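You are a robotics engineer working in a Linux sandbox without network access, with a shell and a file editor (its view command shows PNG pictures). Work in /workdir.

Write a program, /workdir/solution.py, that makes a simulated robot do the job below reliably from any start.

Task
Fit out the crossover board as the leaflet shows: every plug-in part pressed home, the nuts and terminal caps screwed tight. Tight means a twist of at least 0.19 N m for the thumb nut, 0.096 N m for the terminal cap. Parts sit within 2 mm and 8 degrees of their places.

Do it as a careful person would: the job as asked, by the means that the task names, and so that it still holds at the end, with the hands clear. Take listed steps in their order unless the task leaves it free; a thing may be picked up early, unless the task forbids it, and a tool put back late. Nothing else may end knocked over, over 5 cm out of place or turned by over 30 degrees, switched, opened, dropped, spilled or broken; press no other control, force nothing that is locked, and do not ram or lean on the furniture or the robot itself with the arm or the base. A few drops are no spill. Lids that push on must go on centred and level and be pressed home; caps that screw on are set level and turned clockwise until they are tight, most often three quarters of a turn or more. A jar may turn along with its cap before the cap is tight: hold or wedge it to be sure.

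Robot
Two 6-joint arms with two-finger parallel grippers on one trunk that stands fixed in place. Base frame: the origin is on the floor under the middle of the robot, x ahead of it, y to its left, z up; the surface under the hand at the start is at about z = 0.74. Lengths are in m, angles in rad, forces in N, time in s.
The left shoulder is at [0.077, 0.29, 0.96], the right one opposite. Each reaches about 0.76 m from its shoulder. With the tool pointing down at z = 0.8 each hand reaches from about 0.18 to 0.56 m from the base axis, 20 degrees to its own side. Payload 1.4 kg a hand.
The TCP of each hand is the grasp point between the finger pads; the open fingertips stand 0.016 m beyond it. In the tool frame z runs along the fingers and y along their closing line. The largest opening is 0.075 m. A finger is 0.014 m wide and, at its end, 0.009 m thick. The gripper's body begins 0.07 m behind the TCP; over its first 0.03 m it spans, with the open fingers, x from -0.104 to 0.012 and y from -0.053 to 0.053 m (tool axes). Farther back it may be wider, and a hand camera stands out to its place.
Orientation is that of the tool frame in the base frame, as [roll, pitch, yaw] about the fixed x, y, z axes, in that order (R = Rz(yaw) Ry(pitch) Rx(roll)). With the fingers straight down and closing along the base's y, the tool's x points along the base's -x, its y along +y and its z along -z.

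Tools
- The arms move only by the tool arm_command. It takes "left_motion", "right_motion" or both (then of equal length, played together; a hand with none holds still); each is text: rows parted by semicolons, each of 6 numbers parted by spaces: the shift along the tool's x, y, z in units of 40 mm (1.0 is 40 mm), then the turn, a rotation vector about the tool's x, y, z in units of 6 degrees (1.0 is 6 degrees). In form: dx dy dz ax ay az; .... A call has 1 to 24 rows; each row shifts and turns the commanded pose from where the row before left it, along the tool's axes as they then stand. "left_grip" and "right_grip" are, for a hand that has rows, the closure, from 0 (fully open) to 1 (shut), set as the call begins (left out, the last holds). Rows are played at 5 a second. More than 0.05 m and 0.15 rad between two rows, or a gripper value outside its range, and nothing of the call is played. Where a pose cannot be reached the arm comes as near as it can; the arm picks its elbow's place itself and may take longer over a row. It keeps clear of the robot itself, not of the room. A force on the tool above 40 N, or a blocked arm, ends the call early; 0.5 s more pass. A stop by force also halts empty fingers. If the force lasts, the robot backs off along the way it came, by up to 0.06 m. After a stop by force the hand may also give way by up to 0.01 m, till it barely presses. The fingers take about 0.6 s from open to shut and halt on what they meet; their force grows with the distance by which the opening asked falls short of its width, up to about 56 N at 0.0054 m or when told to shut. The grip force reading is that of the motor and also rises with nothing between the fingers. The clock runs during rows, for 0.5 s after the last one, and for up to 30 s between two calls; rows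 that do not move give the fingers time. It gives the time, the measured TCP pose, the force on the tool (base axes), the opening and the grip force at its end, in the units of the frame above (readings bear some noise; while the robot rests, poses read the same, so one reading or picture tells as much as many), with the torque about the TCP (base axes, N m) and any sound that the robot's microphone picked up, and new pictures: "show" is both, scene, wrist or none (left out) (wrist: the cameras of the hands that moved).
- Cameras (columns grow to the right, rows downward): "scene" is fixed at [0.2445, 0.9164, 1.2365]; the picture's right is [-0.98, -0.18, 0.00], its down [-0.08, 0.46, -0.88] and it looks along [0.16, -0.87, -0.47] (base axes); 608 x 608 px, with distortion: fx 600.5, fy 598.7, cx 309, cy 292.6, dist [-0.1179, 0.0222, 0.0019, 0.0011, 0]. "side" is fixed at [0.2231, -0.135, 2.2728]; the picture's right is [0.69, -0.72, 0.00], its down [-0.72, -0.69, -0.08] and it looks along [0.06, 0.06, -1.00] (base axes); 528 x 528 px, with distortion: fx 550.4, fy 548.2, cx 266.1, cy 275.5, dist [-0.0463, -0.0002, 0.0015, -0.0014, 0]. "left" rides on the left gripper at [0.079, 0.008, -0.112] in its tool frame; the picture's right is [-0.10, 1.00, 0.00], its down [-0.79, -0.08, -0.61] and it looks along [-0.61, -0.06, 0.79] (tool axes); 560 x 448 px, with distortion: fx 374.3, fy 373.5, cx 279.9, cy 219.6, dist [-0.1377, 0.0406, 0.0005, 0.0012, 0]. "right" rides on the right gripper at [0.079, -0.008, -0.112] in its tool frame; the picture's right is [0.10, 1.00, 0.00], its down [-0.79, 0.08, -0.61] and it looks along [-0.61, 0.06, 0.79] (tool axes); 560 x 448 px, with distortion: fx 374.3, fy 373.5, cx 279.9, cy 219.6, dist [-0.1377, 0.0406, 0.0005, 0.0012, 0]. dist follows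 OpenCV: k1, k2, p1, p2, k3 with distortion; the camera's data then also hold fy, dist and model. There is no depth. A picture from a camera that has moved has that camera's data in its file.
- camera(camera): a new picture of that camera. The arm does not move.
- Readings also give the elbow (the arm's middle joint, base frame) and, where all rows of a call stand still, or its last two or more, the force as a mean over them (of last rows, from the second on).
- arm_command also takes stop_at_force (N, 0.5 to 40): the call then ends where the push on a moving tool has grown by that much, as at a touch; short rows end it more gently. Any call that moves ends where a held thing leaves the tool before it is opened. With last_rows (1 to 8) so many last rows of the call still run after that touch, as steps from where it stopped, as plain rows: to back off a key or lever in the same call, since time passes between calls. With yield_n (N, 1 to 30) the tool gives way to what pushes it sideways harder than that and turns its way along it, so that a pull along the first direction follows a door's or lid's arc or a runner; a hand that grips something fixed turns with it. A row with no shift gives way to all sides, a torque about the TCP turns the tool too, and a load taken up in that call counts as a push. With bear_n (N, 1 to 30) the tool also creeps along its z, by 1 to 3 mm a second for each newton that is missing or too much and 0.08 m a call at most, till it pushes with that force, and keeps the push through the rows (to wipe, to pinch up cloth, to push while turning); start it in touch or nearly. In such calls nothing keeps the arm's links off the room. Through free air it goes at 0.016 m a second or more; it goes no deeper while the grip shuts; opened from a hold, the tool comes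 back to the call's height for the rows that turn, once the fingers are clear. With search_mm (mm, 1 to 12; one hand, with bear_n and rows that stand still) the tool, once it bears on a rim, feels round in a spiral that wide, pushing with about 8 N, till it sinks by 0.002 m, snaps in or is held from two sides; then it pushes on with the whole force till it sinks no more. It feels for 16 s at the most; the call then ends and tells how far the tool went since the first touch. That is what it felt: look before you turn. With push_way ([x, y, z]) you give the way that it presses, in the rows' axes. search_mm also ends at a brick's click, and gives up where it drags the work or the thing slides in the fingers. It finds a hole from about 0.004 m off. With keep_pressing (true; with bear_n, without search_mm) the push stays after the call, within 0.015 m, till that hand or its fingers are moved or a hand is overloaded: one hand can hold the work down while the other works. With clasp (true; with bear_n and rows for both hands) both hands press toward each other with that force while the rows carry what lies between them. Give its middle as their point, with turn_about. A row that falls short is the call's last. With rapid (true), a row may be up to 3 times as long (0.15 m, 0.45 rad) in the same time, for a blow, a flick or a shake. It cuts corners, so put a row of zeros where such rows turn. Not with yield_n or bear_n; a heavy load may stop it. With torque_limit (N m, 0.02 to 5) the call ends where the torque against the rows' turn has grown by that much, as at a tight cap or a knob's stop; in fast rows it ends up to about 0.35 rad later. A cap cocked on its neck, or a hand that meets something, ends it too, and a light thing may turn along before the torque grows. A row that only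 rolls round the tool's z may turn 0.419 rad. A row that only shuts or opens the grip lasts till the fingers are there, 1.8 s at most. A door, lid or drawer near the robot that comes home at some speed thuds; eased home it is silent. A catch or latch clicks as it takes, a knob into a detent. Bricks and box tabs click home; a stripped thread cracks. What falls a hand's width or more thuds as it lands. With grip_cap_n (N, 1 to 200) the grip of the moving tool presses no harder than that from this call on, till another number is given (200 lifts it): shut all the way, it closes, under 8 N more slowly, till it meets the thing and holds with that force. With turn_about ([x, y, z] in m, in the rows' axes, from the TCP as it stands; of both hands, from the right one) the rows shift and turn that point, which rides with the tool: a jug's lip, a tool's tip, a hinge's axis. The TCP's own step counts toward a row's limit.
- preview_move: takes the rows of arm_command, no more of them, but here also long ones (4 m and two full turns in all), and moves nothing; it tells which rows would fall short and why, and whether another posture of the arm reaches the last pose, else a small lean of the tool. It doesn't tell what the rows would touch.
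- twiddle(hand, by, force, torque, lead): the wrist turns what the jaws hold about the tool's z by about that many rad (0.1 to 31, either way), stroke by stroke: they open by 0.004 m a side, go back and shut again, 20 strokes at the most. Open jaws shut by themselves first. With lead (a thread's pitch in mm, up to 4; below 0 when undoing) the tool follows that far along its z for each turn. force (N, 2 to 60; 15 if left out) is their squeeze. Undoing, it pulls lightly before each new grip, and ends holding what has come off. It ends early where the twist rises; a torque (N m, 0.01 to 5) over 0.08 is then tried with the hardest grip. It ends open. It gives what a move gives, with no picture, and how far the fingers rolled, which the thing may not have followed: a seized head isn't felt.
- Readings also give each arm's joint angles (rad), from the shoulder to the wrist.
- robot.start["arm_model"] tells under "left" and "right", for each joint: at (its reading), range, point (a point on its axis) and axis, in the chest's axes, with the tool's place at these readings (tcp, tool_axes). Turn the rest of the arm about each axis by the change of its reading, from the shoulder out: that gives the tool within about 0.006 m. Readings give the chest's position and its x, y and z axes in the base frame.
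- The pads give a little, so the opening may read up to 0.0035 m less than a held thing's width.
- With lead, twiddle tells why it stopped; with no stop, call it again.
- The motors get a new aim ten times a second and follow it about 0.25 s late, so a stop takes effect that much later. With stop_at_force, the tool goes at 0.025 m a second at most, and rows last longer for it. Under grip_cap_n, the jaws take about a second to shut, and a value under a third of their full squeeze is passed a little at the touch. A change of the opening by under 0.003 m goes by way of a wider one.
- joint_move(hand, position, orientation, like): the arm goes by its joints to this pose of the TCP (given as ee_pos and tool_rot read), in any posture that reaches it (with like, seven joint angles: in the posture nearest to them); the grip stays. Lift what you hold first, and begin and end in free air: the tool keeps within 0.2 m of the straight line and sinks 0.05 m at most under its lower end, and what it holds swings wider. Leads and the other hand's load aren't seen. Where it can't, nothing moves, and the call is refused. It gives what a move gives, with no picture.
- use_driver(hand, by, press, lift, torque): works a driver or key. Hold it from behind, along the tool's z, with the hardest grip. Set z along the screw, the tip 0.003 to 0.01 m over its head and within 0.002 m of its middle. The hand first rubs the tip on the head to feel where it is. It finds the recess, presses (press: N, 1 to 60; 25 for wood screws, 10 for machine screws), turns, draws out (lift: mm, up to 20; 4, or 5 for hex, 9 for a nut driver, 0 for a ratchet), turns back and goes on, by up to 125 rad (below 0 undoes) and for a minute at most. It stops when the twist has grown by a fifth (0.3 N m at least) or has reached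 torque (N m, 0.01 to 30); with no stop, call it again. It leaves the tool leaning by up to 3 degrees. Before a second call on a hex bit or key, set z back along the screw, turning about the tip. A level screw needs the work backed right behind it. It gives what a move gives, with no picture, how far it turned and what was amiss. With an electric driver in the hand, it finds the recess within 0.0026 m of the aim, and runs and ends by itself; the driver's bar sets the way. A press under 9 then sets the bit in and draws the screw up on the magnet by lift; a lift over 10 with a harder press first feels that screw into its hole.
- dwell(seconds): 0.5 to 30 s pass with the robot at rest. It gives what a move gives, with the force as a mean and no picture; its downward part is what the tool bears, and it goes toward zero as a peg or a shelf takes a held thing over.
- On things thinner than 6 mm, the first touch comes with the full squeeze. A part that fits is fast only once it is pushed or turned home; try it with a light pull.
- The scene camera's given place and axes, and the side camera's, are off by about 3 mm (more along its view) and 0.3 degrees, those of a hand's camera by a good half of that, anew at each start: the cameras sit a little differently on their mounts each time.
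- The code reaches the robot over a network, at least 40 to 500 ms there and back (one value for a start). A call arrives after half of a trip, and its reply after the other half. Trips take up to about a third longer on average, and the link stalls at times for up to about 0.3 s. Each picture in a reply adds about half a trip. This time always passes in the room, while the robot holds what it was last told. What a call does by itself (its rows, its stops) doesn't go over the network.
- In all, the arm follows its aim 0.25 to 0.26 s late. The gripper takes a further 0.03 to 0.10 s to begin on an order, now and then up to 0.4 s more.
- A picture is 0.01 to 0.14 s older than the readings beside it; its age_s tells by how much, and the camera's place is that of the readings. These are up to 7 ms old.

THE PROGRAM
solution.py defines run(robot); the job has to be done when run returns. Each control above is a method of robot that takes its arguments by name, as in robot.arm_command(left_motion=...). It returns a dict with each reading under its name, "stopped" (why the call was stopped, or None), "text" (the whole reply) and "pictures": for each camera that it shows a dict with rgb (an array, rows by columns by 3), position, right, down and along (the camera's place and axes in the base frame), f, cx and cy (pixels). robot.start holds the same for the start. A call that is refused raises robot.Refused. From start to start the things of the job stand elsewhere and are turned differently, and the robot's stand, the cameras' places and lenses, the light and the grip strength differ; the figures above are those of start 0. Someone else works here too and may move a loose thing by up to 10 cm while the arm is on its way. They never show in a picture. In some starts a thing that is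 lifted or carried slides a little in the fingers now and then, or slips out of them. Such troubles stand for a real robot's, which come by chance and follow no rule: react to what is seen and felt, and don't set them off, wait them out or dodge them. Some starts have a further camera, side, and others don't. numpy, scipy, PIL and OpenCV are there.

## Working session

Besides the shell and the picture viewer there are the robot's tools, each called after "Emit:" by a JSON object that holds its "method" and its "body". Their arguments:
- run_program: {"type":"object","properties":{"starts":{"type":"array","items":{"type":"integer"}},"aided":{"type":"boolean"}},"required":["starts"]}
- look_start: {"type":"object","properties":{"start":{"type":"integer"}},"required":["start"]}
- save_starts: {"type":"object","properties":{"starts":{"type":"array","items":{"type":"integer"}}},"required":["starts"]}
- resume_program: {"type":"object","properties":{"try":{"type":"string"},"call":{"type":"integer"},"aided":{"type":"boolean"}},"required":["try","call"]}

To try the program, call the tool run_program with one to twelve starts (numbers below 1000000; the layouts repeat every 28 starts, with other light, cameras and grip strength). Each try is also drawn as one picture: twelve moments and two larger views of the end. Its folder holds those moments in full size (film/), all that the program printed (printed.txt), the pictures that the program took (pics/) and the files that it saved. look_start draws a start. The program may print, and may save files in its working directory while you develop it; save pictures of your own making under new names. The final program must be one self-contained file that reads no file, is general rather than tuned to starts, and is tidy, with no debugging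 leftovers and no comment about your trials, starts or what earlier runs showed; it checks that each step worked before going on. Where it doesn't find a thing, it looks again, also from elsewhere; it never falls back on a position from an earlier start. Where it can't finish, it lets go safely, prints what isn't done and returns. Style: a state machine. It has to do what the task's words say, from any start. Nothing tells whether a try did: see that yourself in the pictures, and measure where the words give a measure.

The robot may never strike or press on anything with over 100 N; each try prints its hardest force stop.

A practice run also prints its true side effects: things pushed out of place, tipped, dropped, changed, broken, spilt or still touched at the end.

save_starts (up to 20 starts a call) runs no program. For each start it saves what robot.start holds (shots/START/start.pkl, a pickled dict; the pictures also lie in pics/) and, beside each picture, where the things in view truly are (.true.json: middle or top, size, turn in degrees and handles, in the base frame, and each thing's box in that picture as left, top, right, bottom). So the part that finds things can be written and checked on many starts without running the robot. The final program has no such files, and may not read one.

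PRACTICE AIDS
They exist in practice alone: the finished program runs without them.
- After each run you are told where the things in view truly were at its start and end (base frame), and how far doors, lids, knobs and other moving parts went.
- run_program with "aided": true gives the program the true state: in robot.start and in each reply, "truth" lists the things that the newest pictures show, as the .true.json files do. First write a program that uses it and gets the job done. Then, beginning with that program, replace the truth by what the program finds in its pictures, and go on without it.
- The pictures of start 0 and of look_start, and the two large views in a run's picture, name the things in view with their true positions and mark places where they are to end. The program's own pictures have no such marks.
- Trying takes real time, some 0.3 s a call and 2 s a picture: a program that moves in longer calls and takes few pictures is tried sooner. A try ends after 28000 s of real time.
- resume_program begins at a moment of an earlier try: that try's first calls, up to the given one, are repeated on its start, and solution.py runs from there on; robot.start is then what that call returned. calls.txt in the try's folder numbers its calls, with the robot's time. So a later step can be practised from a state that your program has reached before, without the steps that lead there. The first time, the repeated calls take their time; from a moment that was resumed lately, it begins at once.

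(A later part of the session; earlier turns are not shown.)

```bash
cd /workdir && cat src/h_rig.py src/i_move.py
```

```text
from g_space import *
import re


# ----------------------------------------------------------------- the arms

STICTION = np.array([3.0, 7.0, 5.0, 4.0, 4.5, 4.5]) * 1e-3
STIFFNESS = np.array([80, 80, 80, 10, 10, 10.0])
ROW_UNITS = np.repeat([40, 6 * DEG], 3)
ROW_SHIFT, ROW_TURN = 42.0, 0.135


class Trouble(Exception):
    """A step did not work out."""


class Arm:
    """One arm: its readings, the aim that its motors hold, and what it carries.

    Adrift means that the controller has changed the aim by itself, so that it is only roughly known; the record of it
    also wanders a little with each move since the arm was last anchored."""

    def __init__(self, side, calibration, reply):
        self.side, self.calibration = side, calibration
        self.joints = self.aim = inverse(inv(ARM_BASE[side]) @ read_pose(reply, side))
        self.heading = self.sense = np.zeros(6)
        self.trim = np.eye(4)
        self.load = self.clear_opening = None
        self.adrift, self.moves = False, 0
        self.read(reply)

    def read(self, reply):
        joints = inverse(inv(ARM_BASE[self.side]) @ read_pose(reply, self.side))
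        self.sense = np.clip(self.sense + self.heading * np.abs(joints - self.joints) / 0.003, -1, 1)
        self.joints, self.readings = joints, list(reply[self.side + '_joint angles'])
        self.opening = 1000 * reply[self.side + '_grip_width']
        self.squeeze = reply[self.side + '_grasp_force']
        self.force = np.array(reply.get(self.side + '_mean force', reply[self.side + '_wrist_force']), float)

    def aim_through(self, aims):
        """The rows of arm_command that take the motors through these aims."""
        aims = np.vstack([self.aim, aims])
        for step in np.diff(aims, axis=0):
            self.heading = np.where(np.abs(step) > 0.0005, np.sign(step), self.heading)
        self.aim, self.moves = aims[-1], self.moves + 1
        poses = forward(aims)
        rows = untwist(inv(poses[:-1]) @ poses[1:]) / ROW_UNITS
        return ';'.join(' '.join(f'{value:.6f}' for value in row) for row in rows)

    @property
    def pose(self):
        return self.calibration.tool(self.side, self.joints, self.sense) @ self.trim

    @property
    def has_lost_load(self):
        return bool(self.load) and self.opening < 4

    @property
    def mount(self):
        return self.calibration.arms[self.side]['mount']

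    @property
    def hand(self):
        return Hand(self.pose, self.opening)

    def solve(self, pose):
        return self.calibration.joints(self.side, pose @ inv(self.trim))

    def tool(self, joints):
        return self.calibration.tool(self.side, joints)

    @property
    def foot(self):
        return self.calibration.arms[self.side]['foot']

    def posture(self, joints):
        """The angles that the joints truly have at these readings."""
        return inverse(inv(self.foot) @ self.tool(joints))

    def leeway(self, joints):
        """How far the joints keep from the ends of their ranges, both as read and truly."""
        return np.minimum(joint_room(joints), joint_room(self.posture(joints)) + 0.02)

    def links(self, joints):
        return place_balls(self.foot, link_balls(self.posture(joints)))

    def balls(self, joints, opening=None):
        """The whole arm, with what it carries, as balls."""
        hand = hand_balls(self.opening if opening is None else opening)
        if self.load:
            hand = np.vstack([hand, place_balls(self.load.in_hand, part_balls(self.load.kind))])
        return np.concatenate([self.links(joints), place_balls(self.tool(joints), hand)], -2)

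    @staticmethod
    def spares_itself(joints):
        """Whether the hand keeps clear of its own arm, and the wrist of the arm's base."""
        links = link_balls(joints)
        return ((ball_gaps(place_balls(forward(joints), BODY_BALLS[[0, 2, -1]]), links[:, :6]) > 5)
                & (links[:, 6, 0] * np.cos(joints[:, 0]) + links[:, 6, 1] * np.sin(joints[:, 0]) > 90))

    def can_take(self, joints, room=0.05):
        """Whether the joints are in range, with the hand clear of its own arm."""
        fine = joint_room(joints) > room
        fine[fine] = self.leeway(joints[fine]) > room
        fine[fine] = self.spares_itself(joints[fine])
        return fine

    def strain(self, joints, point, force, torque=(0, 0, 0)):
        """How far beyond the joints the motors have to aim for a force (N) at a point of the tool, and a torque (N m)."""
        poses = self.tool(joints[..., None, :] + 1e-4 * np.vstack([np.zeros(6), np.eye(6)])) @ shift(point)
        moves = untwist(inv(poses[..., :1, :, :]) @ poses[..., 1:, :, :]) / 1e-4
        axes = np.swapaxes(poses[..., 0, :3, :3], -1, -2)
        wrench = np.concatenate([axes @ np.multiply(force, 1e-3)[..., None], axes @ np.asarray(torque, float)[..., None]], -2)
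        return (moves @ wrench)[..., 0] / STIFFNESS

    def sag(self, joints):
        """How far beyond the joints the motors have to aim to bear what the hand holds."""
        if not (self.load and self.load.kind.weight):
            return 0 * joints
        return self.strain(joints, self.load.in_hand[:3, 3], self.load.kind.weight * EZ)

    @property
    def slack(self):
        """By how much friction, or a touch, keeps the joints from the aim."""
        return self.aim - self.joints - self.sag(self.joints)

    @property
    def overreach(self):
        """The part of the slack that friction cannot account for."""
        return self.slack - np.clip(self.slack, -2 * STICTION, 2 * STICTION)

    def aims(self, path):
        """Aims that draw the joints along the path in spite of their friction and their load."""
        slack, aims = self.slack - self.overreach, []
        for joints, step in zip(path, np.diff(np.vstack([self.joints, path]), axis=0)):
            slack = np.clip(slack + 1.5 * step, np.minimum(slack, -STICTION), np.maximum(slack, STICTION))
            aims.append(joints + slack)
        return np.array(aims) + self.sag(path)


def pace(paths, speed=1.0):
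    """Dense joint paths of any lengths as rows of one length that start and end gently."""
    fine = np.linspace(0, 1, 100)

    def at(path, shares):
        return np.stack([np.interp(shares, np.linspace(0, 1, len(path)), column) for column in path.T], -1)

    effort = 1e-6
    for path in paths.values():
        poses = forward(at(path, fine))
        steps = untwist(inv(poses[:-1]) @ poses[1:])
        effort = np.maximum(effort, np.maximum(norm(steps[:, :3]) / ROW_SHIFT, norm(steps[:, 3:]) / ROW_TURN))
    spent = np.concatenate([[0], np.cumsum(effort)])
    count = int(spent[-1] / speed * 1.1 + 1.7)
    weights = np.minimum(1, 0.5 * np.minimum(np.arange(count) + 1.2, count - np.arange(count)))
    shares = np.interp(np.cumsum(weights) / weights.sum() * spent[-1], spent, fine)
    return {key: at(path, shares) for key, path in paths.items()}


class Rig:
    """Both arms, moved and read in the board frame."""

    def __init__(self, robot):
        self.robot = robot
        self.calibration = Calibration()
        self.sounds = []
        self.arms = [Arm(side, self.calibration, robot.start) for side in SIDES]

    def other(self, arm):
        return self.arms[1 - self.arms.index(arm)]

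    def call(self, tool, **arguments):
        reply = getattr(self.robot, tool)(**arguments)
        for arm in self.arms:
            arm.read(reply)
        self.sounds += re.findall(r'\w+', ' '.join(re.findall('heard:(.*)', reply['text'])))
        return reply

    def play(self, aims, grips=None, hold=0, show='none', expected=(), **options):
        """Send the motors through the aims; grips are openings in mm. Only the expected reasons may end the move early."""
        aims = {arm: np.vstack([rows] + [rows[-1:]] * hold) for arm, rows in aims.items()}
        count = len(next(iter(aims.values())))
        for first in range(0, count, 24):
            arguments = {arm.side + '_grip': float(np.clip(1 - opening / OPEN, 0, 1)) for arm, opening in (grips or {}).items()}
            before = {arm: arm.aim for arm in aims}
            for arm, rows in aims.items():
                arguments[arm.side + '_motion'] = arm.aim_through(rows[first:first + 24])
            try:
                reply = self.call('arm_command', show=show if first + 24 >= count else 'none', **arguments, **options)
            except self.robot.Refused as refusal:
                for arm in aims:
                    arm.aim = before[arm]
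                raise Trouble(f'a move was refused: {refusal}')
            for arm in aims:
                arm.adrift |= f'{arm.side} hand out of reach' in reply['text']
            if reply['stopped']:
                for arm in aims:
                    arm.aim, arm.moves = arm.joints.copy(), np.inf
                if not any(reason in reply['stopped'] for reason in expected):
                    raise Trouble('a move was ' + reply['stopped'])
                break
        if any(arm.has_lost_load for arm in self.arms):
            raise Trouble('the part has slipped out of the fingers')
        return reply

    def anchor(self, arm):
        """Give an arm in free air a known aim again, if it needs that."""
        if arm.adrift or arm.moves > 8:
            aim = arm.joints + arm.sag(arm.joints)
            pose = ARM_BASE[arm.side] @ forward(aim)
            try:
                self.call('joint_move', hand=arm.side, position=(pose[:3, 3] / 1000).tolist(), like=arm.readings,
                          orientation=Rotation.from_matrix(pose[:3, :3]).as_euler('xyz').tolist())
                arm.aim, arm.adrift, arm.moves = aim, False, 0
            except self.robot.Refused:
                arm.aim = arm.aim - arm.overreach * arm.adrift

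    def follow(self, paths, speed=1.0, **options):
        """Move the arms together along joint paths."""
        rows = pace({arm: np.vstack([arm.joints + arm.overreach, arm.joints, path]) for arm, path in paths.items()}, speed)
        return self.play({arm: arm.aims(path) for arm, path in rows.items()}, **options)

    def press(self, arm, point, force, torque=(0, 0, 0), rows=3, **options):
        """Stay put, and build up a force at a point of the tool, and a torque."""
        goal = arm.joints + arm.strain(arm.joints, point, force, torque)
        return self.play({arm: np.linspace(arm.aim, goal, rows + 1)[1:]}, hold=2, expected=['blocked'], **options)

    def line(self, arm, pose):
        path = arm.solve(between(arm.pose, pose, 8))
        if arm.leeway(path).min() < -0.02:
            raise Trouble('a pose is out of reach')
        return path

    def slide(self, arm, pose, speed=0.3, **options):
        """Move the tool on a straight line."""
        return self.follow({arm: self.line(arm, pose)}, speed, **options)

    def settle(self, arm, pose):
        """Nudge the fingertips, by a few mm at a time, to where the tool pose puts them; returns the miss that is left."""
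        for allowed in (1, 1, 1.5, 3, np.inf):
            miss = apply(pose, FINGER_TIP * EZ) - apply(arm.pose, FINGER_TIP * EZ)
            if norm(miss) < allowed:
                return miss
            step = arm.solve(shift(0.8 * miss / max(norm(miss) / 4, 1)) @ arm.pose) - arm.solve(arm.pose)
            against = np.clip(arm.slack, -STICTION, STICTION) * (arm.slack * step < 0)
            self.play({arm: (arm.aim + step - against)[None]}, hold=1)

    def grip(self, arm, opening, **options):
        return self.play({arm: arm.aim[None]}, {arm: opening}, **options)

    def view(self, arm, picture):
        view = View(picture, arm.pose @ arm.mount)
        view.free = hand_mask(view, arm.mount, arm.opening + 2 * bool(arm.load))
        view.cover(np.vstack([arm.links(arm.joints)[:6], self.other(arm).balls(self.other(arm).joints)]))
        view.hands = [each.hand for each in self.arms]
        return view

    def learn(self, arm, view, solids):
        """Look for the board in a fresh view; where it shows, improve the calibration and the view's pose."""
        calibration, side = self.calibration, arm.side
        if view.sees(view.project(PRINT_LINES[:, 2])).sum() < 14:
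            return False
        found = track_board(view, solids, np.clip(2 * calibration.doubt(side, arm.joints), 1.5, 8))
        if found is None:
            return False
        pose, information = found[:2]
        calibration.add(side, arm.joints, arm.sense, pose, information)
        calibration.fit(1)
        expected = calibration.camera(side, arm.joints, arm.sense) @ PIVOT
        gain = np.linalg.solve(information + np.linalg.inv(3 * calibration.MISFIT), information)
        view.pose = expected @ twist(gain @ untwist(inv(expected) @ pose @ PIVOT)) @ inv(PIVOT)
        arm.trim = inv(calibration.tool(side, arm.joints, arm.sense)) @ view.pose @ inv(arm.mount)
        view.hands = [each.hand for each in self.arms]
        return True
from h_rig import *
from itertools import islice, repeat


# ------------------------------------------------------- moving about the bench

PARKED = {side: inverse(inv(ARM_BASE[side]) @ downward([310, 445 * sign, 1000], 0.3 * sign, 0.25))
          for side, sign in zip(SIDES, (1, -1))}
TRAVEL_GAP = 14.0


class NoWay(Trouble):
    """The arms cannot get to where they are wanted."""


class Part:
    """A part, with its pose on the bench or in a hand.

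    The score tells how well pictures bear the pose out. Rough means that only its whereabouts are known, sure that
    its kind is, oriented that its top is, and steady that its seat in the fingers is."""

    def __init__(self, kind, pose, score=0.0, rough=False):
        self.kind, self.pose, self.score, self.rough = kind, pose, score, rough
        self.sure = self.oriented = self.steady = False
        self.in_hand = self.place = None
        self.failures = self.moves = 0

    @property
    def upright(self):
        return self.pose[2, 2] > 0.9

    @property
    def solids(self):
        kind = self.kind
        if self.rough:
            return [Solid(shift(self.pose[:3, 3]), [norm(kind.half[1:]) + 3] * 2 + [kind.half.max() + 5], True)]
        body = Solid(self.pose, kind.half, kind.round)
        if not kind.pitch or self.place:
            return [body]
        pins = self.pose @ shift([0, 0, -kind.half[2] - PIN_LENGTH / 2])
        return [body, Solid(pins, [1, kind.pitch / 2 + 1, PIN_LENGTH / 2])]


class Mover(Rig):
    """The rig, with what it knows of the things around it."""

    def __init__(self, robot):
        super().__init__(robot)
        self.parts = []
        self.backdrop = [BACK_OF_BENCH]
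        self.random = np.random.default_rng(0)

    def things(self, skip=None):
        """What stands on the board and the table."""
        return FITTINGS + [solid for part in self.parts if part is not skip and part.in_hand is None for solid in part.solids]

    def obstacles(self, skip=None):
        beam = Solid(self.calibration.arms['base'] @ BEAM.pose, BEAM.half)
        return [TABLE_TOP, beam] + self.backdrop + BOARD + RAILS + self.things(skip)

    def room(self, arm, joints, opening=None, skip=None):
        """How far the arm keeps from the obstacles at each set of joint angles."""
        return gaps(arm.balls(joints, opening)[..., 1:, :], self.obstacles(skip))

    def room_between(self, joints, openings):
        """How far the arms keep from each other, at their joint angles and openings."""
        a, b = (arm.balls(joints[arm], openings[arm]) for arm in self.arms)
        links = len(LINK_BALLS) + 2
        return np.min([hand_gaps(balls, arm.tool(joints[arm]), openings[arm]) for arm, balls in zip(self.arms, (b, a))]
                      + [ball_gaps(a[..., :links, :], b[..., :links, :]) - 10], 0)

    def backed(self, arm, joints, back):
        return np.clip(self.calibration.joints(arm.side, arm.tool(joints) @ shift([0, 0, -back])), JOINT_LOW, JOINT_HIGH)

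    def raised(self, arm, joints, height):
        lifted = self.calibration.joints(arm.side, shift([0, 0, height]) @ arm.tool(joints))
        return lifted if arm.leeway(lifted) > 0.02 else np.clip(joints + np.array([0, -1.5, 1, 0, 0, 0]) * height / 400,
                                                                JOINT_LOW + 0.03, JOINT_HIGH - 0.03)

    def routes(self, arm, start, goal, opening):
        """Joint paths from the start to the goal that keep clear of the obstacles, the plainest first."""
        leave, arrive = self.backed(arm, start, 60), self.backed(arm, goal, 60)
        detours = [[], [arrive], [leave], [leave, arrive]]
        for height in (50, 110):
            up, over = self.raised(arm, start, height), self.raised(arm, goal, height)
            detours += [[self.raised(arm, (start + goal) / 2, height)], [up], [over], [up, over]]
        detours += [[leave, PARKED[arm.side], arrive], [up, PARKED[arm.side], over]]
        detours += [[up, (up + over) / 2 + self.random.normal(0, 0.4, 6), over] for _ in range(25)]
        for detour in detours:
            path = interpolate([start] + detour + [goal])
            if all(arm.leeway(joints) > -0.03 for joints in detour) and arm.spares_itself(path[2:-2]).all():
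                if keeps_clear(self.room(arm, path, opening), TRAVEL_GAP):
                    yield path

    def clear_paths(self, stands, goals, openings):
        """Paths on which the arms that have goals get there from their stands at the same time, if there are any."""
        choices = [self.routes(arm, stands[arm], goals[arm], openings[arm]) if arm in goals
                   else repeat(np.array([stands[arm]] * 2)) for arm in self.arms]
        for pair in islice(zip(*choices), 14 if len(goals) == 1 else 2):
            paths = dict(zip(self.arms, pair))
            rows = {arm: np.vstack([stands[arm], path]) for arm, path in pace(paths, 0.6).items()}
            if keeps_clear(self.room_between(rows, openings), 20):
                return {arm: paths[arm] for arm in goals}

    def schedules(self, goals):
        """Ways to reach the goals in stages: at once, in turn, and with one arm or both parked first."""
        yield [goals]
        for parked in range(3):
            for order in (self.arms, self.arms[::-1]):
                stages = [{arm: PARKED[arm.side]} for arm in order[::-1][:parked]] + [{arm: goals[arm]} for arm in order if arm in goals]
                if len(stages) > 1:
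                    yield stages

    def travel(self, goals, grips=None, **options):
        """Take one arm or both to joint angles, and their fingers to the openings in grips."""
        grips = grips or {}
        openings = {arm: max(arm.opening, grips.get(arm, 0)) for arm in self.arms}
        for stages in self.schedules(goals):
            stands, plan = {arm: arm.joints for arm in self.arms}, []
            for stage in stages:
                plan.append(self.clear_paths(stands, stage, openings))
                stands |= stage
                if not plan[-1] or (stage is not stages[-1] and self.room_between(stands, openings) < 20):
                    break
            else:
                for paths in plan[:-1]:
                    self.run_paths(paths, grips)
                return self.run_paths(plan[-1], grips, **options)
        raise NoWay('there is no clear way')

    def run_paths(self, paths, grips, **options):
        for arm in paths:
            self.anchor(arm)
            arm.trim = np.eye(4)
        reply = self.follow(paths, grips={arm: grips[arm] for arm in grips if arm in paths}, hold=1, **options)
        miss = max(norm((forward(arm.joints) - forward(path[-1]))[:3, 3]) for arm, path in paths.items())
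        if miss > 20:
            for arm in paths:
                if arm.adrift:
                    self.anchor(arm)
            self.follow({arm: path[np.argmin(norm(path - arm.joints))::-1] for arm, path in paths.items()}, 0.6)
        for arm in paths:
            arm.moves += np.inf if miss > 10 else 0
        if miss > 20:
            raise Trouble('an arm has been held up on its way')
        return reply

    def picture(self, camera, reply=None):
        """The camera's picture in the reply, or else a new one."""
        return (reply or {}).get('pictures', {}).get(camera) or self.robot.camera(camera=camera)['pictures'][camera]

    def look(self, arm, reply=None):
        view = self.view(arm, self.picture(arm.side, reply))
        carried = [Solid(each.pose @ each.load.in_hand, each.load.kind.half + 2, each.load.kind.round)
                   for each in self.arms if each.load]
        self.learn(arm, view, self.things() + carried + [self.other(arm).hand] * self.are_close())
        return view

    def are_close(self):
        return bool(norm(self.arms[0].pose[:3, 3] - self.arms[1].pose[:3, 3]) < 330)

    def viewpoints(self, arm, target, distances=(180, 240), elevations=(55, 88), apart_from=(), aims=(2, 19), count=1):
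        """Joint angles at which the hand's camera has the target ahead of its fingers, the nearest first."""
        draw = lambda low, high: self.random.uniform(low, high, 3000)
        bearing = turn(2, draw(-np.pi, np.pi)) @ turn(1, (90 + draw(*elevations)) * DEG)
        cameras = (shift(target) @ bearing @ shift(-draw(*distances)[:, None] * EZ) @ turn(2, draw(-np.pi, np.pi))
                   @ turn(0, -draw(*aims) * DEG))
        joints = self.calibration.joints(arm.side, cameras @ inv(arm.mount))
        cost = norm((joints - arm.joints) * [2, 2, 1.5, 1, 1, 0.7]) + 0.004 * norm(cameras[:, :3, 3] - target)
        cost += 2 * np.maximum(0.6 + (cameras @ inv(arm.mount))[:, 2, 2], 0)
        for view in apart_from:
            cost += 6 * np.maximum(0.55 - norm(unit(view.eye - target) + bearing[:, :3, 2]), 0)
        order = np.flatnonzero(arm.can_take(joints, 0.06 if self.calibration.sightings[arm.side] else 0.3))
        order, found = order[np.argsort(cost[order])], []
        for batch in (order[:8], order[8:80]):
            if len(batch) and len(found) < count:
                found += list(joints[batch[self.room(arm, joints[batch], None if arm.load else OPEN) > 20]])
        return found[:count]

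    def look_from(self, arm, joints):
        return self.look(arm, self.go_alone(arm, joints, None if arm.load else OPEN))

    def go_alone(self, arm, joints, opening=None):
        """Take an arm to joint angles and a picture from there, with the other arm out of the way."""
        idle = self.other(arm)
        goals = {arm: joints} | ({idle: PARKED[idle.side]} if np.abs(idle.joints - PARKED[idle.side]).max() > 0.1 else {})
        return self.travel(goals, {arm: opening} if opening else {}, show='wrist' if len(goals) == 1 else 'none')


def keeps_clear(room, gap):
    """Whether a path keeps the gap, or near its ends at least no less than the ends themselves."""
    steps = np.arange(len(room))
    return bool(np.all(room >= np.minimum(gap, np.minimum(room[0] + steps, room[-1] + steps[::-1]) - 1.5)))
```

```bash
cd /workdir && cat src/b_model.py dev/trace.py dev/harness.py dev/build.py src/head.txt
```

```text
from a_geom import *
from dataclasses import dataclass


# ------------------------------------------------------------------ the kit
# Board frame: origin in the middle of the printed face, x towards the coils, y towards the rails.

TABLE = -16.0
TABLE_FRONT = -150.0
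SOCKET_TOP = 9.0
PIN_LENGTH = 8.0


@dataclass(frozen=True)
class Kind:
    """A sort of part. Its frame lies in the middle of the body: z up when fitted, y along the pins' row."""
    name: str
    size: tuple
    colour: str
    pitch: float = 0.0
    round: bool = False
    torque: float = 0.0
    lead: float = 0.0
    hub: float = 0.0
    weight: float = 0.0

    @property
    def half(self):
        return np.array(self.size) / 2

    @property
    def bevel(self):
        return 0.9 if self.pitch or self.torque else 0.3

    @property
    def flank(self):
        """From which height to which the part has its full width."""
        return self.hub - self.half[2], self.half[2]


LARGE_COIL = Kind('large coil', (56, 56, 26), 'black', round=True, weight=2.1)
MEDIUM_COIL = Kind('medium coil', (44, 44, 22), 'white', round=True, weight=1.3)
SMALL_COIL = Kind('small coil', (34, 34, 18), 'green', round=True, weight=0.7)
NUT = Kind('thumb nut', (26, 26, 13), 'brass', round=True, torque=0.19, lead=0.8, hub=4)
RED_CAP = Kind('red terminal cap', (21, 21, 20), 'red', round=True, torque=0.096, lead=1.1)
BLACK_CAP = Kind('black terminal cap', (21, 21, 20), 'black', round=True, torque=0.096, lead=1.1)
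FILM = Kind('film capacitor', (16, 31, 25), 'red', 22.5)
BOX = Kind('box capacitor', (13, 26, 20), 'yellow', 15)
CAN = Kind('can capacitor', (22, 22, 32), 'blue', 10, round=True)
LINK = Kind('link plug', (12, 16, 22), 'purple', 8)
CEMENT = Kind('cement resistor', (12, 26, 26), 'white', 18)
POWER = Kind('power resistor', (12, 20, 30), 'green', 12.5)
FUSE = Kind('tweeter fuse', (10, 29, 20), 'orange', 20)
LOAD = Kind('load plug', (18, 36, 22), 'grey', 26)

# The edges of turned parts: radius, height, and the slopes of the normals on both sides of the edge.
CAP_RINGS = [(10.9, -10, -90, 0), (11, 3, 0, 0), (10.4, 8.1, 0, 45), (9, 10, 45, 90), (3.4, 10, 90, 90), (2, 10, 90, 90),
             (2.3, -10, -90, -90)]
RINGS = {CAN: [(9.6, -16, -90, -45), (11, -14.6, -45, 0), (11, 14.6, 0, 45), (8.5, 16.1, 90, 90)],
         NUT: [(13, -2.5, -90, 0), (13, 6.5, 0, 90), (3.2, 6.5, 90, 90), (7.7, -6.5, -90, -55), (4.2, -6.5, -90, -90)],
         RED_CAP: CAP_RINGS, BLACK_CAP: CAP_RINGS}


@dataclass(frozen=True)
class Place:
    """Where a part belongs: on a seat at (x, y, z), with the top of its stud or socket at mouth."""
    kind: Kind
    x: float
    y: float
    z: float = SOCKET_TOP
    mouth: float = SOCKET_TOP

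    @property
    def pose(self):
        return shift([self.x, self.y, self.z + self.kind.half[2]])

    @property
    def lift(self):
        """How far above its seat the part rests when it misses its stud or socket."""
        return self.mouth - self.z + PIN_LENGTH * bool(self.kind.pitch)


LEAFLET_STEPS = [
    [Place(LARGE_COIL, 55, 105, 0, 36), Place(MEDIUM_COIL, 55, 20, 0, 32), Place(SMALL_COIL, 55, -55, 0, 28)],
    [Place(NUT, 55, 105, 26, 36), Place(NUT, 55, 20, 22, 32), Place(NUT, 55, -55, 18, 28),
     Place(RED_CAP, 62, -124, 12, 21), Place(BLACK_CAP, 4, -124, 12, 21)],
    [Place(FILM, -10, 115), Place(FILM, -10, 15)],
    [Place(BOX, -10, 65), Place(CAN, -10, -35), Place(LINK, -10, -78)],
    [Place(CEMENT, -62, 115), Place(POWER, -62, 65), Place(CEMENT, -62, 15)],
    [Place(FUSE, -62, -40), Place(LOAD, -62, -105)],
]
PLACES = [place for step in LEAFLET_STEPS for place in step]
KINDS = list(dict.fromkeys(place.kind for place in PLACES))
SOCKETS = [place for place in PLACES if place.kind.pitch]
RAIL_X, RAIL_Y, RAIL_WIDTH = (40.0, -50.0), (185.0, 435.0), 32.0


class Solid:
    """A box, or a cylinder about its z axis."""

    def __init__(self, pose, half, round=False):
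        self.pose, self.half, self.round = pose, np.array(half, float), round
        self.centre, self.extent = pose[:3, 3], np.abs(pose[:3, :3]) @ self.half

    def distance(self, points):
        p = np.abs((points - self.pose[:3, 3]) @ self.pose[:3, :3])
        if self.round:
            d = np.stack([np.hypot(p[..., 0], p[..., 1]) - self.half[0], p[..., 2] - self.half[2]], -1)
        else:
            d = p - self.half
        return norm(np.maximum(d, 0)) + np.minimum(d.max(-1), 0)

    def hides(self, eye, points, margin=0.0):
        """Whether the lines of sight from the eye to the points pass through the solid."""
        start = (eye - self.pose[:3, 3]) @ self.pose[:3, :3]
        way = (points - eye) @ self.pose[:3, :3] + 1e-9
        half = self.half + margin
        a, b = (-half - start) / way, (half - start) / way
        near, far = np.minimum(a, b).max(-1), np.maximum(a, b).min(-1)
        if self.round:
            square = np.sum(way[..., :2] ** 2, -1)
            middle = -(way[..., :2] @ start[:2]) / square
            spread = middle ** 2 - (start[:2] @ start[:2] - half[0] ** 2) / square
            root = np.sqrt(np.maximum(spread, 0))
            near, far = np.maximum(near, middle - root), np.minimum(far, middle + root)
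        return (near < far) & (near < 1) & (far > 0)


def block(x, y, z, round=False):
    low, high = np.transpose([x, y, z]).astype(float)
    return Solid(shift((low + high) / 2), (high - low) / 2, round)


def post(x, y, radius, top):
    return block((x - radius, x + radius), (y - radius, y + radius), (0, top), True)


BOARD = [block((-103, 103), (-158, 158), (TABLE, -4)), block((-95, 95), (-150, 150), (TABLE, 0))]
RAILS = [block((x - RAIL_WIDTH / 2, x + RAIL_WIDTH / 2), RAIL_Y, (TABLE, 0)) for x in RAIL_X]
FITTINGS = ([block((s.x - 5, s.x + 5), (s.y - s.kind.pitch / 2 - 4, s.y + s.kind.pitch / 2 + 4), (0, SOCKET_TOP))
             for s in SOCKETS]
            + [post(p.x, p.y, 2.5, p.mouth) for p in PLACES if p.kind.torque]
            + [post(p.x, p.y, 11, p.z) for p in PLACES if p.kind in (RED_CAP, BLACK_CAP)])
def _wrap(cls, name, after=None, before=None):
    old = getattr(cls, name)
    def new(self, *a, **k):
        note = before(self, *a, **k) if before else None
        out = old(self, *a, **k)
        if after: after(self, out, note, *a, **k)
        return out
    setattr(cls, name, new)
def _at(m): return f'#{m.robot.count}'
def _r(x, n=1): return np.round(np.array(x, float), n).tolist()
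def _step(j, state):
    log(f'{_at(j.rig)} t{getattr(j.rig, "clock", 0):.0f} cpu{time.process_time():.0f} {state.name}', j.place.kind.name if j.place and state.name in ('LOCATE', 'TIGHTEN', 'SEARCH') else '') if state.name != 'CHOOSE' else 0
_wrap(Job, 'step', before=_step)
def _call(m, out, note, *a, **k):
    m.clock = out['clock']; m.reply = out
    x = [l.strip() for l in out['text'].splitlines() if 'heard' in l or 'out of reach' in l]
    if x or (out['stopped'] and 'torque grew' not in out['stopped']): log('   ', _at(m), x, out['stopped'] or '')
_wrap(Rig, 'call', _call)
_wrap(Looker, 'take_stock', lambda m, o, n, area, v: log('    stock', len(v), [(p.kind.name[:6], _r(p.pose[:2, 3], 0), _r(p.score)) for p in m.loose() if np.all((p.pose[:2, 3] > area[0]) & (p.pose[:2, 3] < area[1]))]))
_wrap(Looker, 'measure', lambda m, o, n, p, v, l: log('    measure', p.kind.name, len(v), o, _r(p.pose[:3, 3]), 'up', _r(p.pose[2, :3], 2), 'score', _r(p.score - 1, 2), 'rough' * bool(p.rough), 'oriented' * bool(p.oriented)))
_refit, _RIG, _FITS = refit, [], open('fits.pkl', 'wb')
_wrap(Rig, '__init__', lambda m, *a: _RIG.append(m))
def refit(kind, view, pose, spread, solids=()):
    o = _refit(kind, view, pose, spread, solids); m = _RIG[0]; arm = m.holder
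    log('    refit', _at(m), _r(o[1], 2), _r(show(inv(pose) @ o[0])))
    base = m.calibration.arms['base']
    T = sorted([t for t in m.robot.last.get('truth') or [] if t['name'] == kind.name], key=lambda t: norm(apply(base, 1000 * np.array(t['centre'])) - pose[:3, 3]))
    pickle.dump(dict(n=m.robot.count, kind=kind.name, seq=getattr(view, 'seq', None), lens=dict(f=view.focal[0], fy=view.focal[1], cx=view.centre[0], cy=view.centre[1], dist=view.dist), view=view.pose, free=np.packbits(view.free), hands=[(h.pose, h.opening) for h in view.hands], prior=pose, spread=spread, post=o[0], support=o[1], tool=arm and arm.pose, own=bool(arm) and norm(view.eye - (arm.pose @ arm.mount)[:3, 3]) < 3, truth=T[0] if T else None, base=base, solids=[(s.pose, s.half, s.round) for s in solids]), _FITS); _FITS.flush()
    return o
_roll = roll_evidence
def roll_evidence(view, pose, rolls):
    o = _roll(view, pose, rolls)
    log('      roll', None if o is None else (_r(o.max(), 2), np.argmax(o) / 2, _true(_RIG[0], CAN, pose @ rolls[np.argmax(o)])))
    return o
_wrap(Handler, 'pick_up', before=lambda m, arm, p, g: log('    pick', arm.side, 'closing', _r(g[:3, 1], 2), 'z', _r(g[:3, 2], 2), 'at', _r(g[:3, 3]), 'down', _r((p.pose @ g)[2, 2], 2)))
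_wrap(Handler, 'take', lambda m, o, n, arm, p, w, *a: log('    took', _at(m), arm.side, _r(w), _r(arm.opening)))
_wrap(Handler, 'hand_over', before=lambda m, arm, g: log('    pass', 'closing', _r(g[:3, 1], 2), 'z', _r(g[:3, 2], 2), 'at', _r(g[:3, 3])))
_wrap(Handler, 'examine', lambda m, o, n, arm: log('    examined', _r(show(inv(n) @ arm.load.in_hand))), lambda m, arm: arm.load.in_hand)
_wrap(Handler, 'lay_aside', lambda m, o, n, *a: log('    laid', _r(n.pose[:3, 3])), lambda m, arm: arm.load)
def _settle(m, o, n, arm, pose):
    if norm(o) > 1.5: log('    settle', _at(m), _r(o))
_wrap(Rig, 'settle', _settle)
def _true(m, kind, pose):
    T = m.robot.last.get('truth') or []
    base = m.calibration.arms['base']
    middle = apply(pose, np.array([0, 0, -4.0 * bool(kind.pitch)]))
    T = [(apply(base, 1000 * np.array(t['centre'])) - middle, t) for t in T if t['name'] == kind.name]
    if not T: return ''
    d, t = min(T, key=lambda e: norm(e[0]))
    yaw = wrap(t['yaw'] + np.arctan2(base[1, 0], base[0, 0]) / DEG - np.arctan2(pose[1, 1], pose[0, 1]) / DEG, 180)
    return f"TRUE {_r(d)} yaw {yaw:.0f} tilt {t['tilt']} vs {np.arccos(np.clip(pose[2, 2], -1, 1)) / DEG:.0f}"
def _td(m, o, n, arm, pose, spot, *a):
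    off, z = m.offset(arm, pose); log('    touch', _at(m), 'aim', _r(spot * [1, 1, 57.3]), 'got', _r(off * [1, 1, 57.3]), 'z', _r(z), _true(m, arm.load.kind, arm.pose @ arm.load.in_hand))
_fp, _LAST = fit_part, [0]
def fit_part(*a, **k):
    o = _fp(*a, **k)
    if 'radii' in k: _LAST[0] = o[1]
    return o
def _ch(m, o, n, arm, view, *a, **k):
    log('      hold', _r(_LAST[0], 2), 'MOVED' * bool(o), 'UNSTEADY' * (not arm.load.steady), _r(show(arm.load.in_hand @ inv(n) if 0 else inv(n) @ arm.load.in_hand)), _true(m, arm.load.kind, arm.pose @ arm.load.in_hand))
_wrap(Handler, 'check_hold', _ch, lambda m, arm, *a, **k: arm.load.in_hand.copy())
_te = top_evidence
def top_evidence(kind, views, poses, solids=()):
    o = _te(kind, views, poses, solids)
    if kind is not CAN and (len(views) == 1 or kind.torque) and _RIG[0].robot.count > 1 and sys._getframe(2).f_code.co_name != 'sight': log('      top', _r(o))
    return o
def _vw(m, o, n, arm, picture): o.seq = picture.get('seq')
_wrap(Rig, 'view', _vw)
_wrap(Rig, 'anchor', before=lambda m, arm: arm.adrift and log('    anchor', _at(m), arm.side, _r(arm.slack * 1e3, 0)))
def _rp(m, o, n, paths, *a, **k):
    for arm, path in paths.items():
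        miss = norm((forward(arm.joints) - forward(path[-1]))[:3, 3])
        if miss > 6: log('    short', _at(m), arm.side, _r(miss), _r(arm.slack * 1e3, 0))
_wrap(Mover, 'run_paths', _rp)
_wrap(Fitter, 'touch_down', _td)
def _ph(m, o, n, arm, pose):
    off, z = m.offset(arm, pose); log('      press', o, _r(off * [1, 1, 57.3]), 'z', _r(z), _true(m, arm.load.kind, arm.pose @ arm.load.in_hand))
_wrap(Fitter, 'press_home', _ph)
def _lg(m, arm):
    pl = min(PLACES, key=lambda p: norm(p.pose[:3, 3] - (arm.pose @ arm.load.in_hand)[:3, 3]))
    log('    release', arm.side, 'off', _r((arm.pose @ arm.load.in_hand)[:3, 3] - pl.pose[:3, 3]), 'tool x', _r(arm.pose[:3, 0], 2), 'z', _r(arm.pose[:3, 2], 2))
_wrap(Handler, 'let_go', before=_lg)
def _sw(m, o, n, arm, pose, grasp, a, b, **k):
    if o['stopped'] or (b < a and (k.get('push') or k.get('speed'))): log('    swing', _at(m), arm.side, _r((a - b) / DEG), 'got', _r(m.swung(arm, pose, grasp) / DEG), 'z', _r(pose[2, 3]), 'tilt', _r(grasp[2, 2], 2), 'op', _r(arm.opening), 'stopped' * bool(o['stopped']))
_wrap(Fitter, 'swing', _sw)
def _wr(m, o, n, arm, pose, grasp, span, torque): log('      wrench', _at(m), o, _r(torque, 2), 'F', _r(arm.squeeze))
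_wrap(Fitter, 'wrench', _wr)
def _seen(m, o, n, part, views):
    solids = BOARD + m.things(part)
    pose, s, _ = fit_part(part.kind, views, part.pose, spread_along(np.eye(4), [1, 1, 3], [1, 1, 2]), solids)
    log('    seen', part.kind.name[:6], o, len(views), _r(s, 2), _r(likeness(part.kind, pose, views, solids), 2), _r(pose[:3, 3] - part.pose[:3, 3]), 'h', _r(part.pose[2, 3] - part.place.pose[2, 3]), _true(m, part.kind, part.pose))
_wrap(Looker, 'is_seated', _seen)
def _hover(m, o, n, arm, view, solids): m.learned = o
_wrap(Rig, 'learn', _hover)
_wrap(Fitter, 'find_way_in', before=lambda m, arm, place, pose: log('    hover', arm.side, 'learned', m.learned, 'trim', _r(show(arm.trim)), 'tool z', _r(arm.pose[:3, 2], 2)))
def show(T): v = untwist(T); return np.r_[v[:3], v[3:] / DEG]
_print = print
_BAD = []
def print(*a): log('!!!', *a); _print(*a); _BAD.append(a)
_jstep = Job.step
def _limited(j, state):
    if (len(_BAD) > 11 or j.rig.robot.count > 1400) and state is not State.FINISH:
        log('ABORT'); _print('ABORT'); return State.END
    return _jstep(j, state)
Job.step = _limited
def run(robot):
    job = Job(Recorder(robot))
    try: job.run()
    except Exception: log(traceback.format_exc()); _print('CRASH')
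    import resource; log('end', job.rig.robot.count, job.rig.clock, time.process_time(), resource.getrusage(resource.RUSAGE_SELF).ru_maxrss // 1024, 'MB')
import pickle
import time
import traceback
import sys
import numpy as np
np.set_printoptions(precision=2, suppress=True, linewidth=200)
LOGF = [None]


def log(*a):
    if LOGF[0] is None:
        LOGF[0] = open('log.txt', 'w')
    LOGF[0].write(' '.join(map(str, a)) + '\n'); LOGF[0].flush()


class Recorder:
    """Passes calls on to the robot and records them (pictures lie in pics/)."""

    def __init__(self, robot):
        self._robot = robot
        self.start = robot.start
        self.Refused = robot.Refused
        self.count = 0
        self.last = robot.start
        self._file = open('calls.pkl', 'wb')
        self._save('start', {}, robot.start)

    def _save(self, name, args, reply):
        if isinstance(reply, dict):
            reply = dict(reply)
            reply['pictures'] = {k: {a: b for a, b in p.items() if a != 'rgb'} for k, p in reply.get('pictures', {}).items()}
        pickle.dump((name, args, reply), self._file)
        self._file.flush()

    def __getattr__(self, name):
        def call(**args):
            try:
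                reply = getattr(self._robot, name)(**args)
            except self._robot.Refused as e:
                self._save(name, args, 'REFUSED ' + str(e))
                log('REFUSED', name, e)
                raise
            self.count += 1
            for side, picture in reply.get('pictures', {}).items(): picture['seq'] = (self.count, side)
            self.last = reply
            self._save(name, args, reply)
            return reply
        return call
import sys,re,glob,os
os.chdir('/workdir')
files=sorted(glob.glob('src/[a-z]_*.py'))
args=sys.argv[1:]
upto=[a for a in args if len(a)==1]
if upto: files=[f for f in files if f[4]<=upto[0]]
extra=[a for a in args if len(a)>1]
parts=[];imports=[]
head=open('src/head.txt').read() if os.path.exists('src/head.txt') else ''
for f in files+extra:
    body=[]
    for line in open(f).read().splitlines():
        if re.match(r'from ([a-z]_\w+|harness) import \*',line): continue
        if re.match(r'(import|from) ',line):
            if line not in imports: imports.append(line)
            continue
        body.append(line)
    parts.append('\n'.join(body).strip('\n'))
std=[l for l in imports if not re.search('numpy|cv2|scipy',l)];ext=[l for l in imports if l not in std]
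key=lambda l:(l.startswith('from'),l)
open('solution.py','w').write(head+'\n'.join(sorted(std,key=key))+'\n\n'+'\n'.join(sorted(ext,key=key))+'\n\n'+'\n\n\n'.join(parts)+'\n')
compile(open('solution.py').read(),'solution.py','exec')
print(len(open('solution.py').read().splitlines()),'lines')
"""Fits out the crossover board as its leaflet shows.

The hand cameras find the board by its print, and each further sight of it corrects the arms' own readings. The loose
parts are found by colour and outline. For each place in the leaflet's order, a part is measured from close by, taken
up, passed between the hands until one holds it pins down, and pressed home or screwed tight; each step is checked by
sight, sound or touch. The state machine is the class Job at the end. Lengths are in mm, angles in rad.
"""
```

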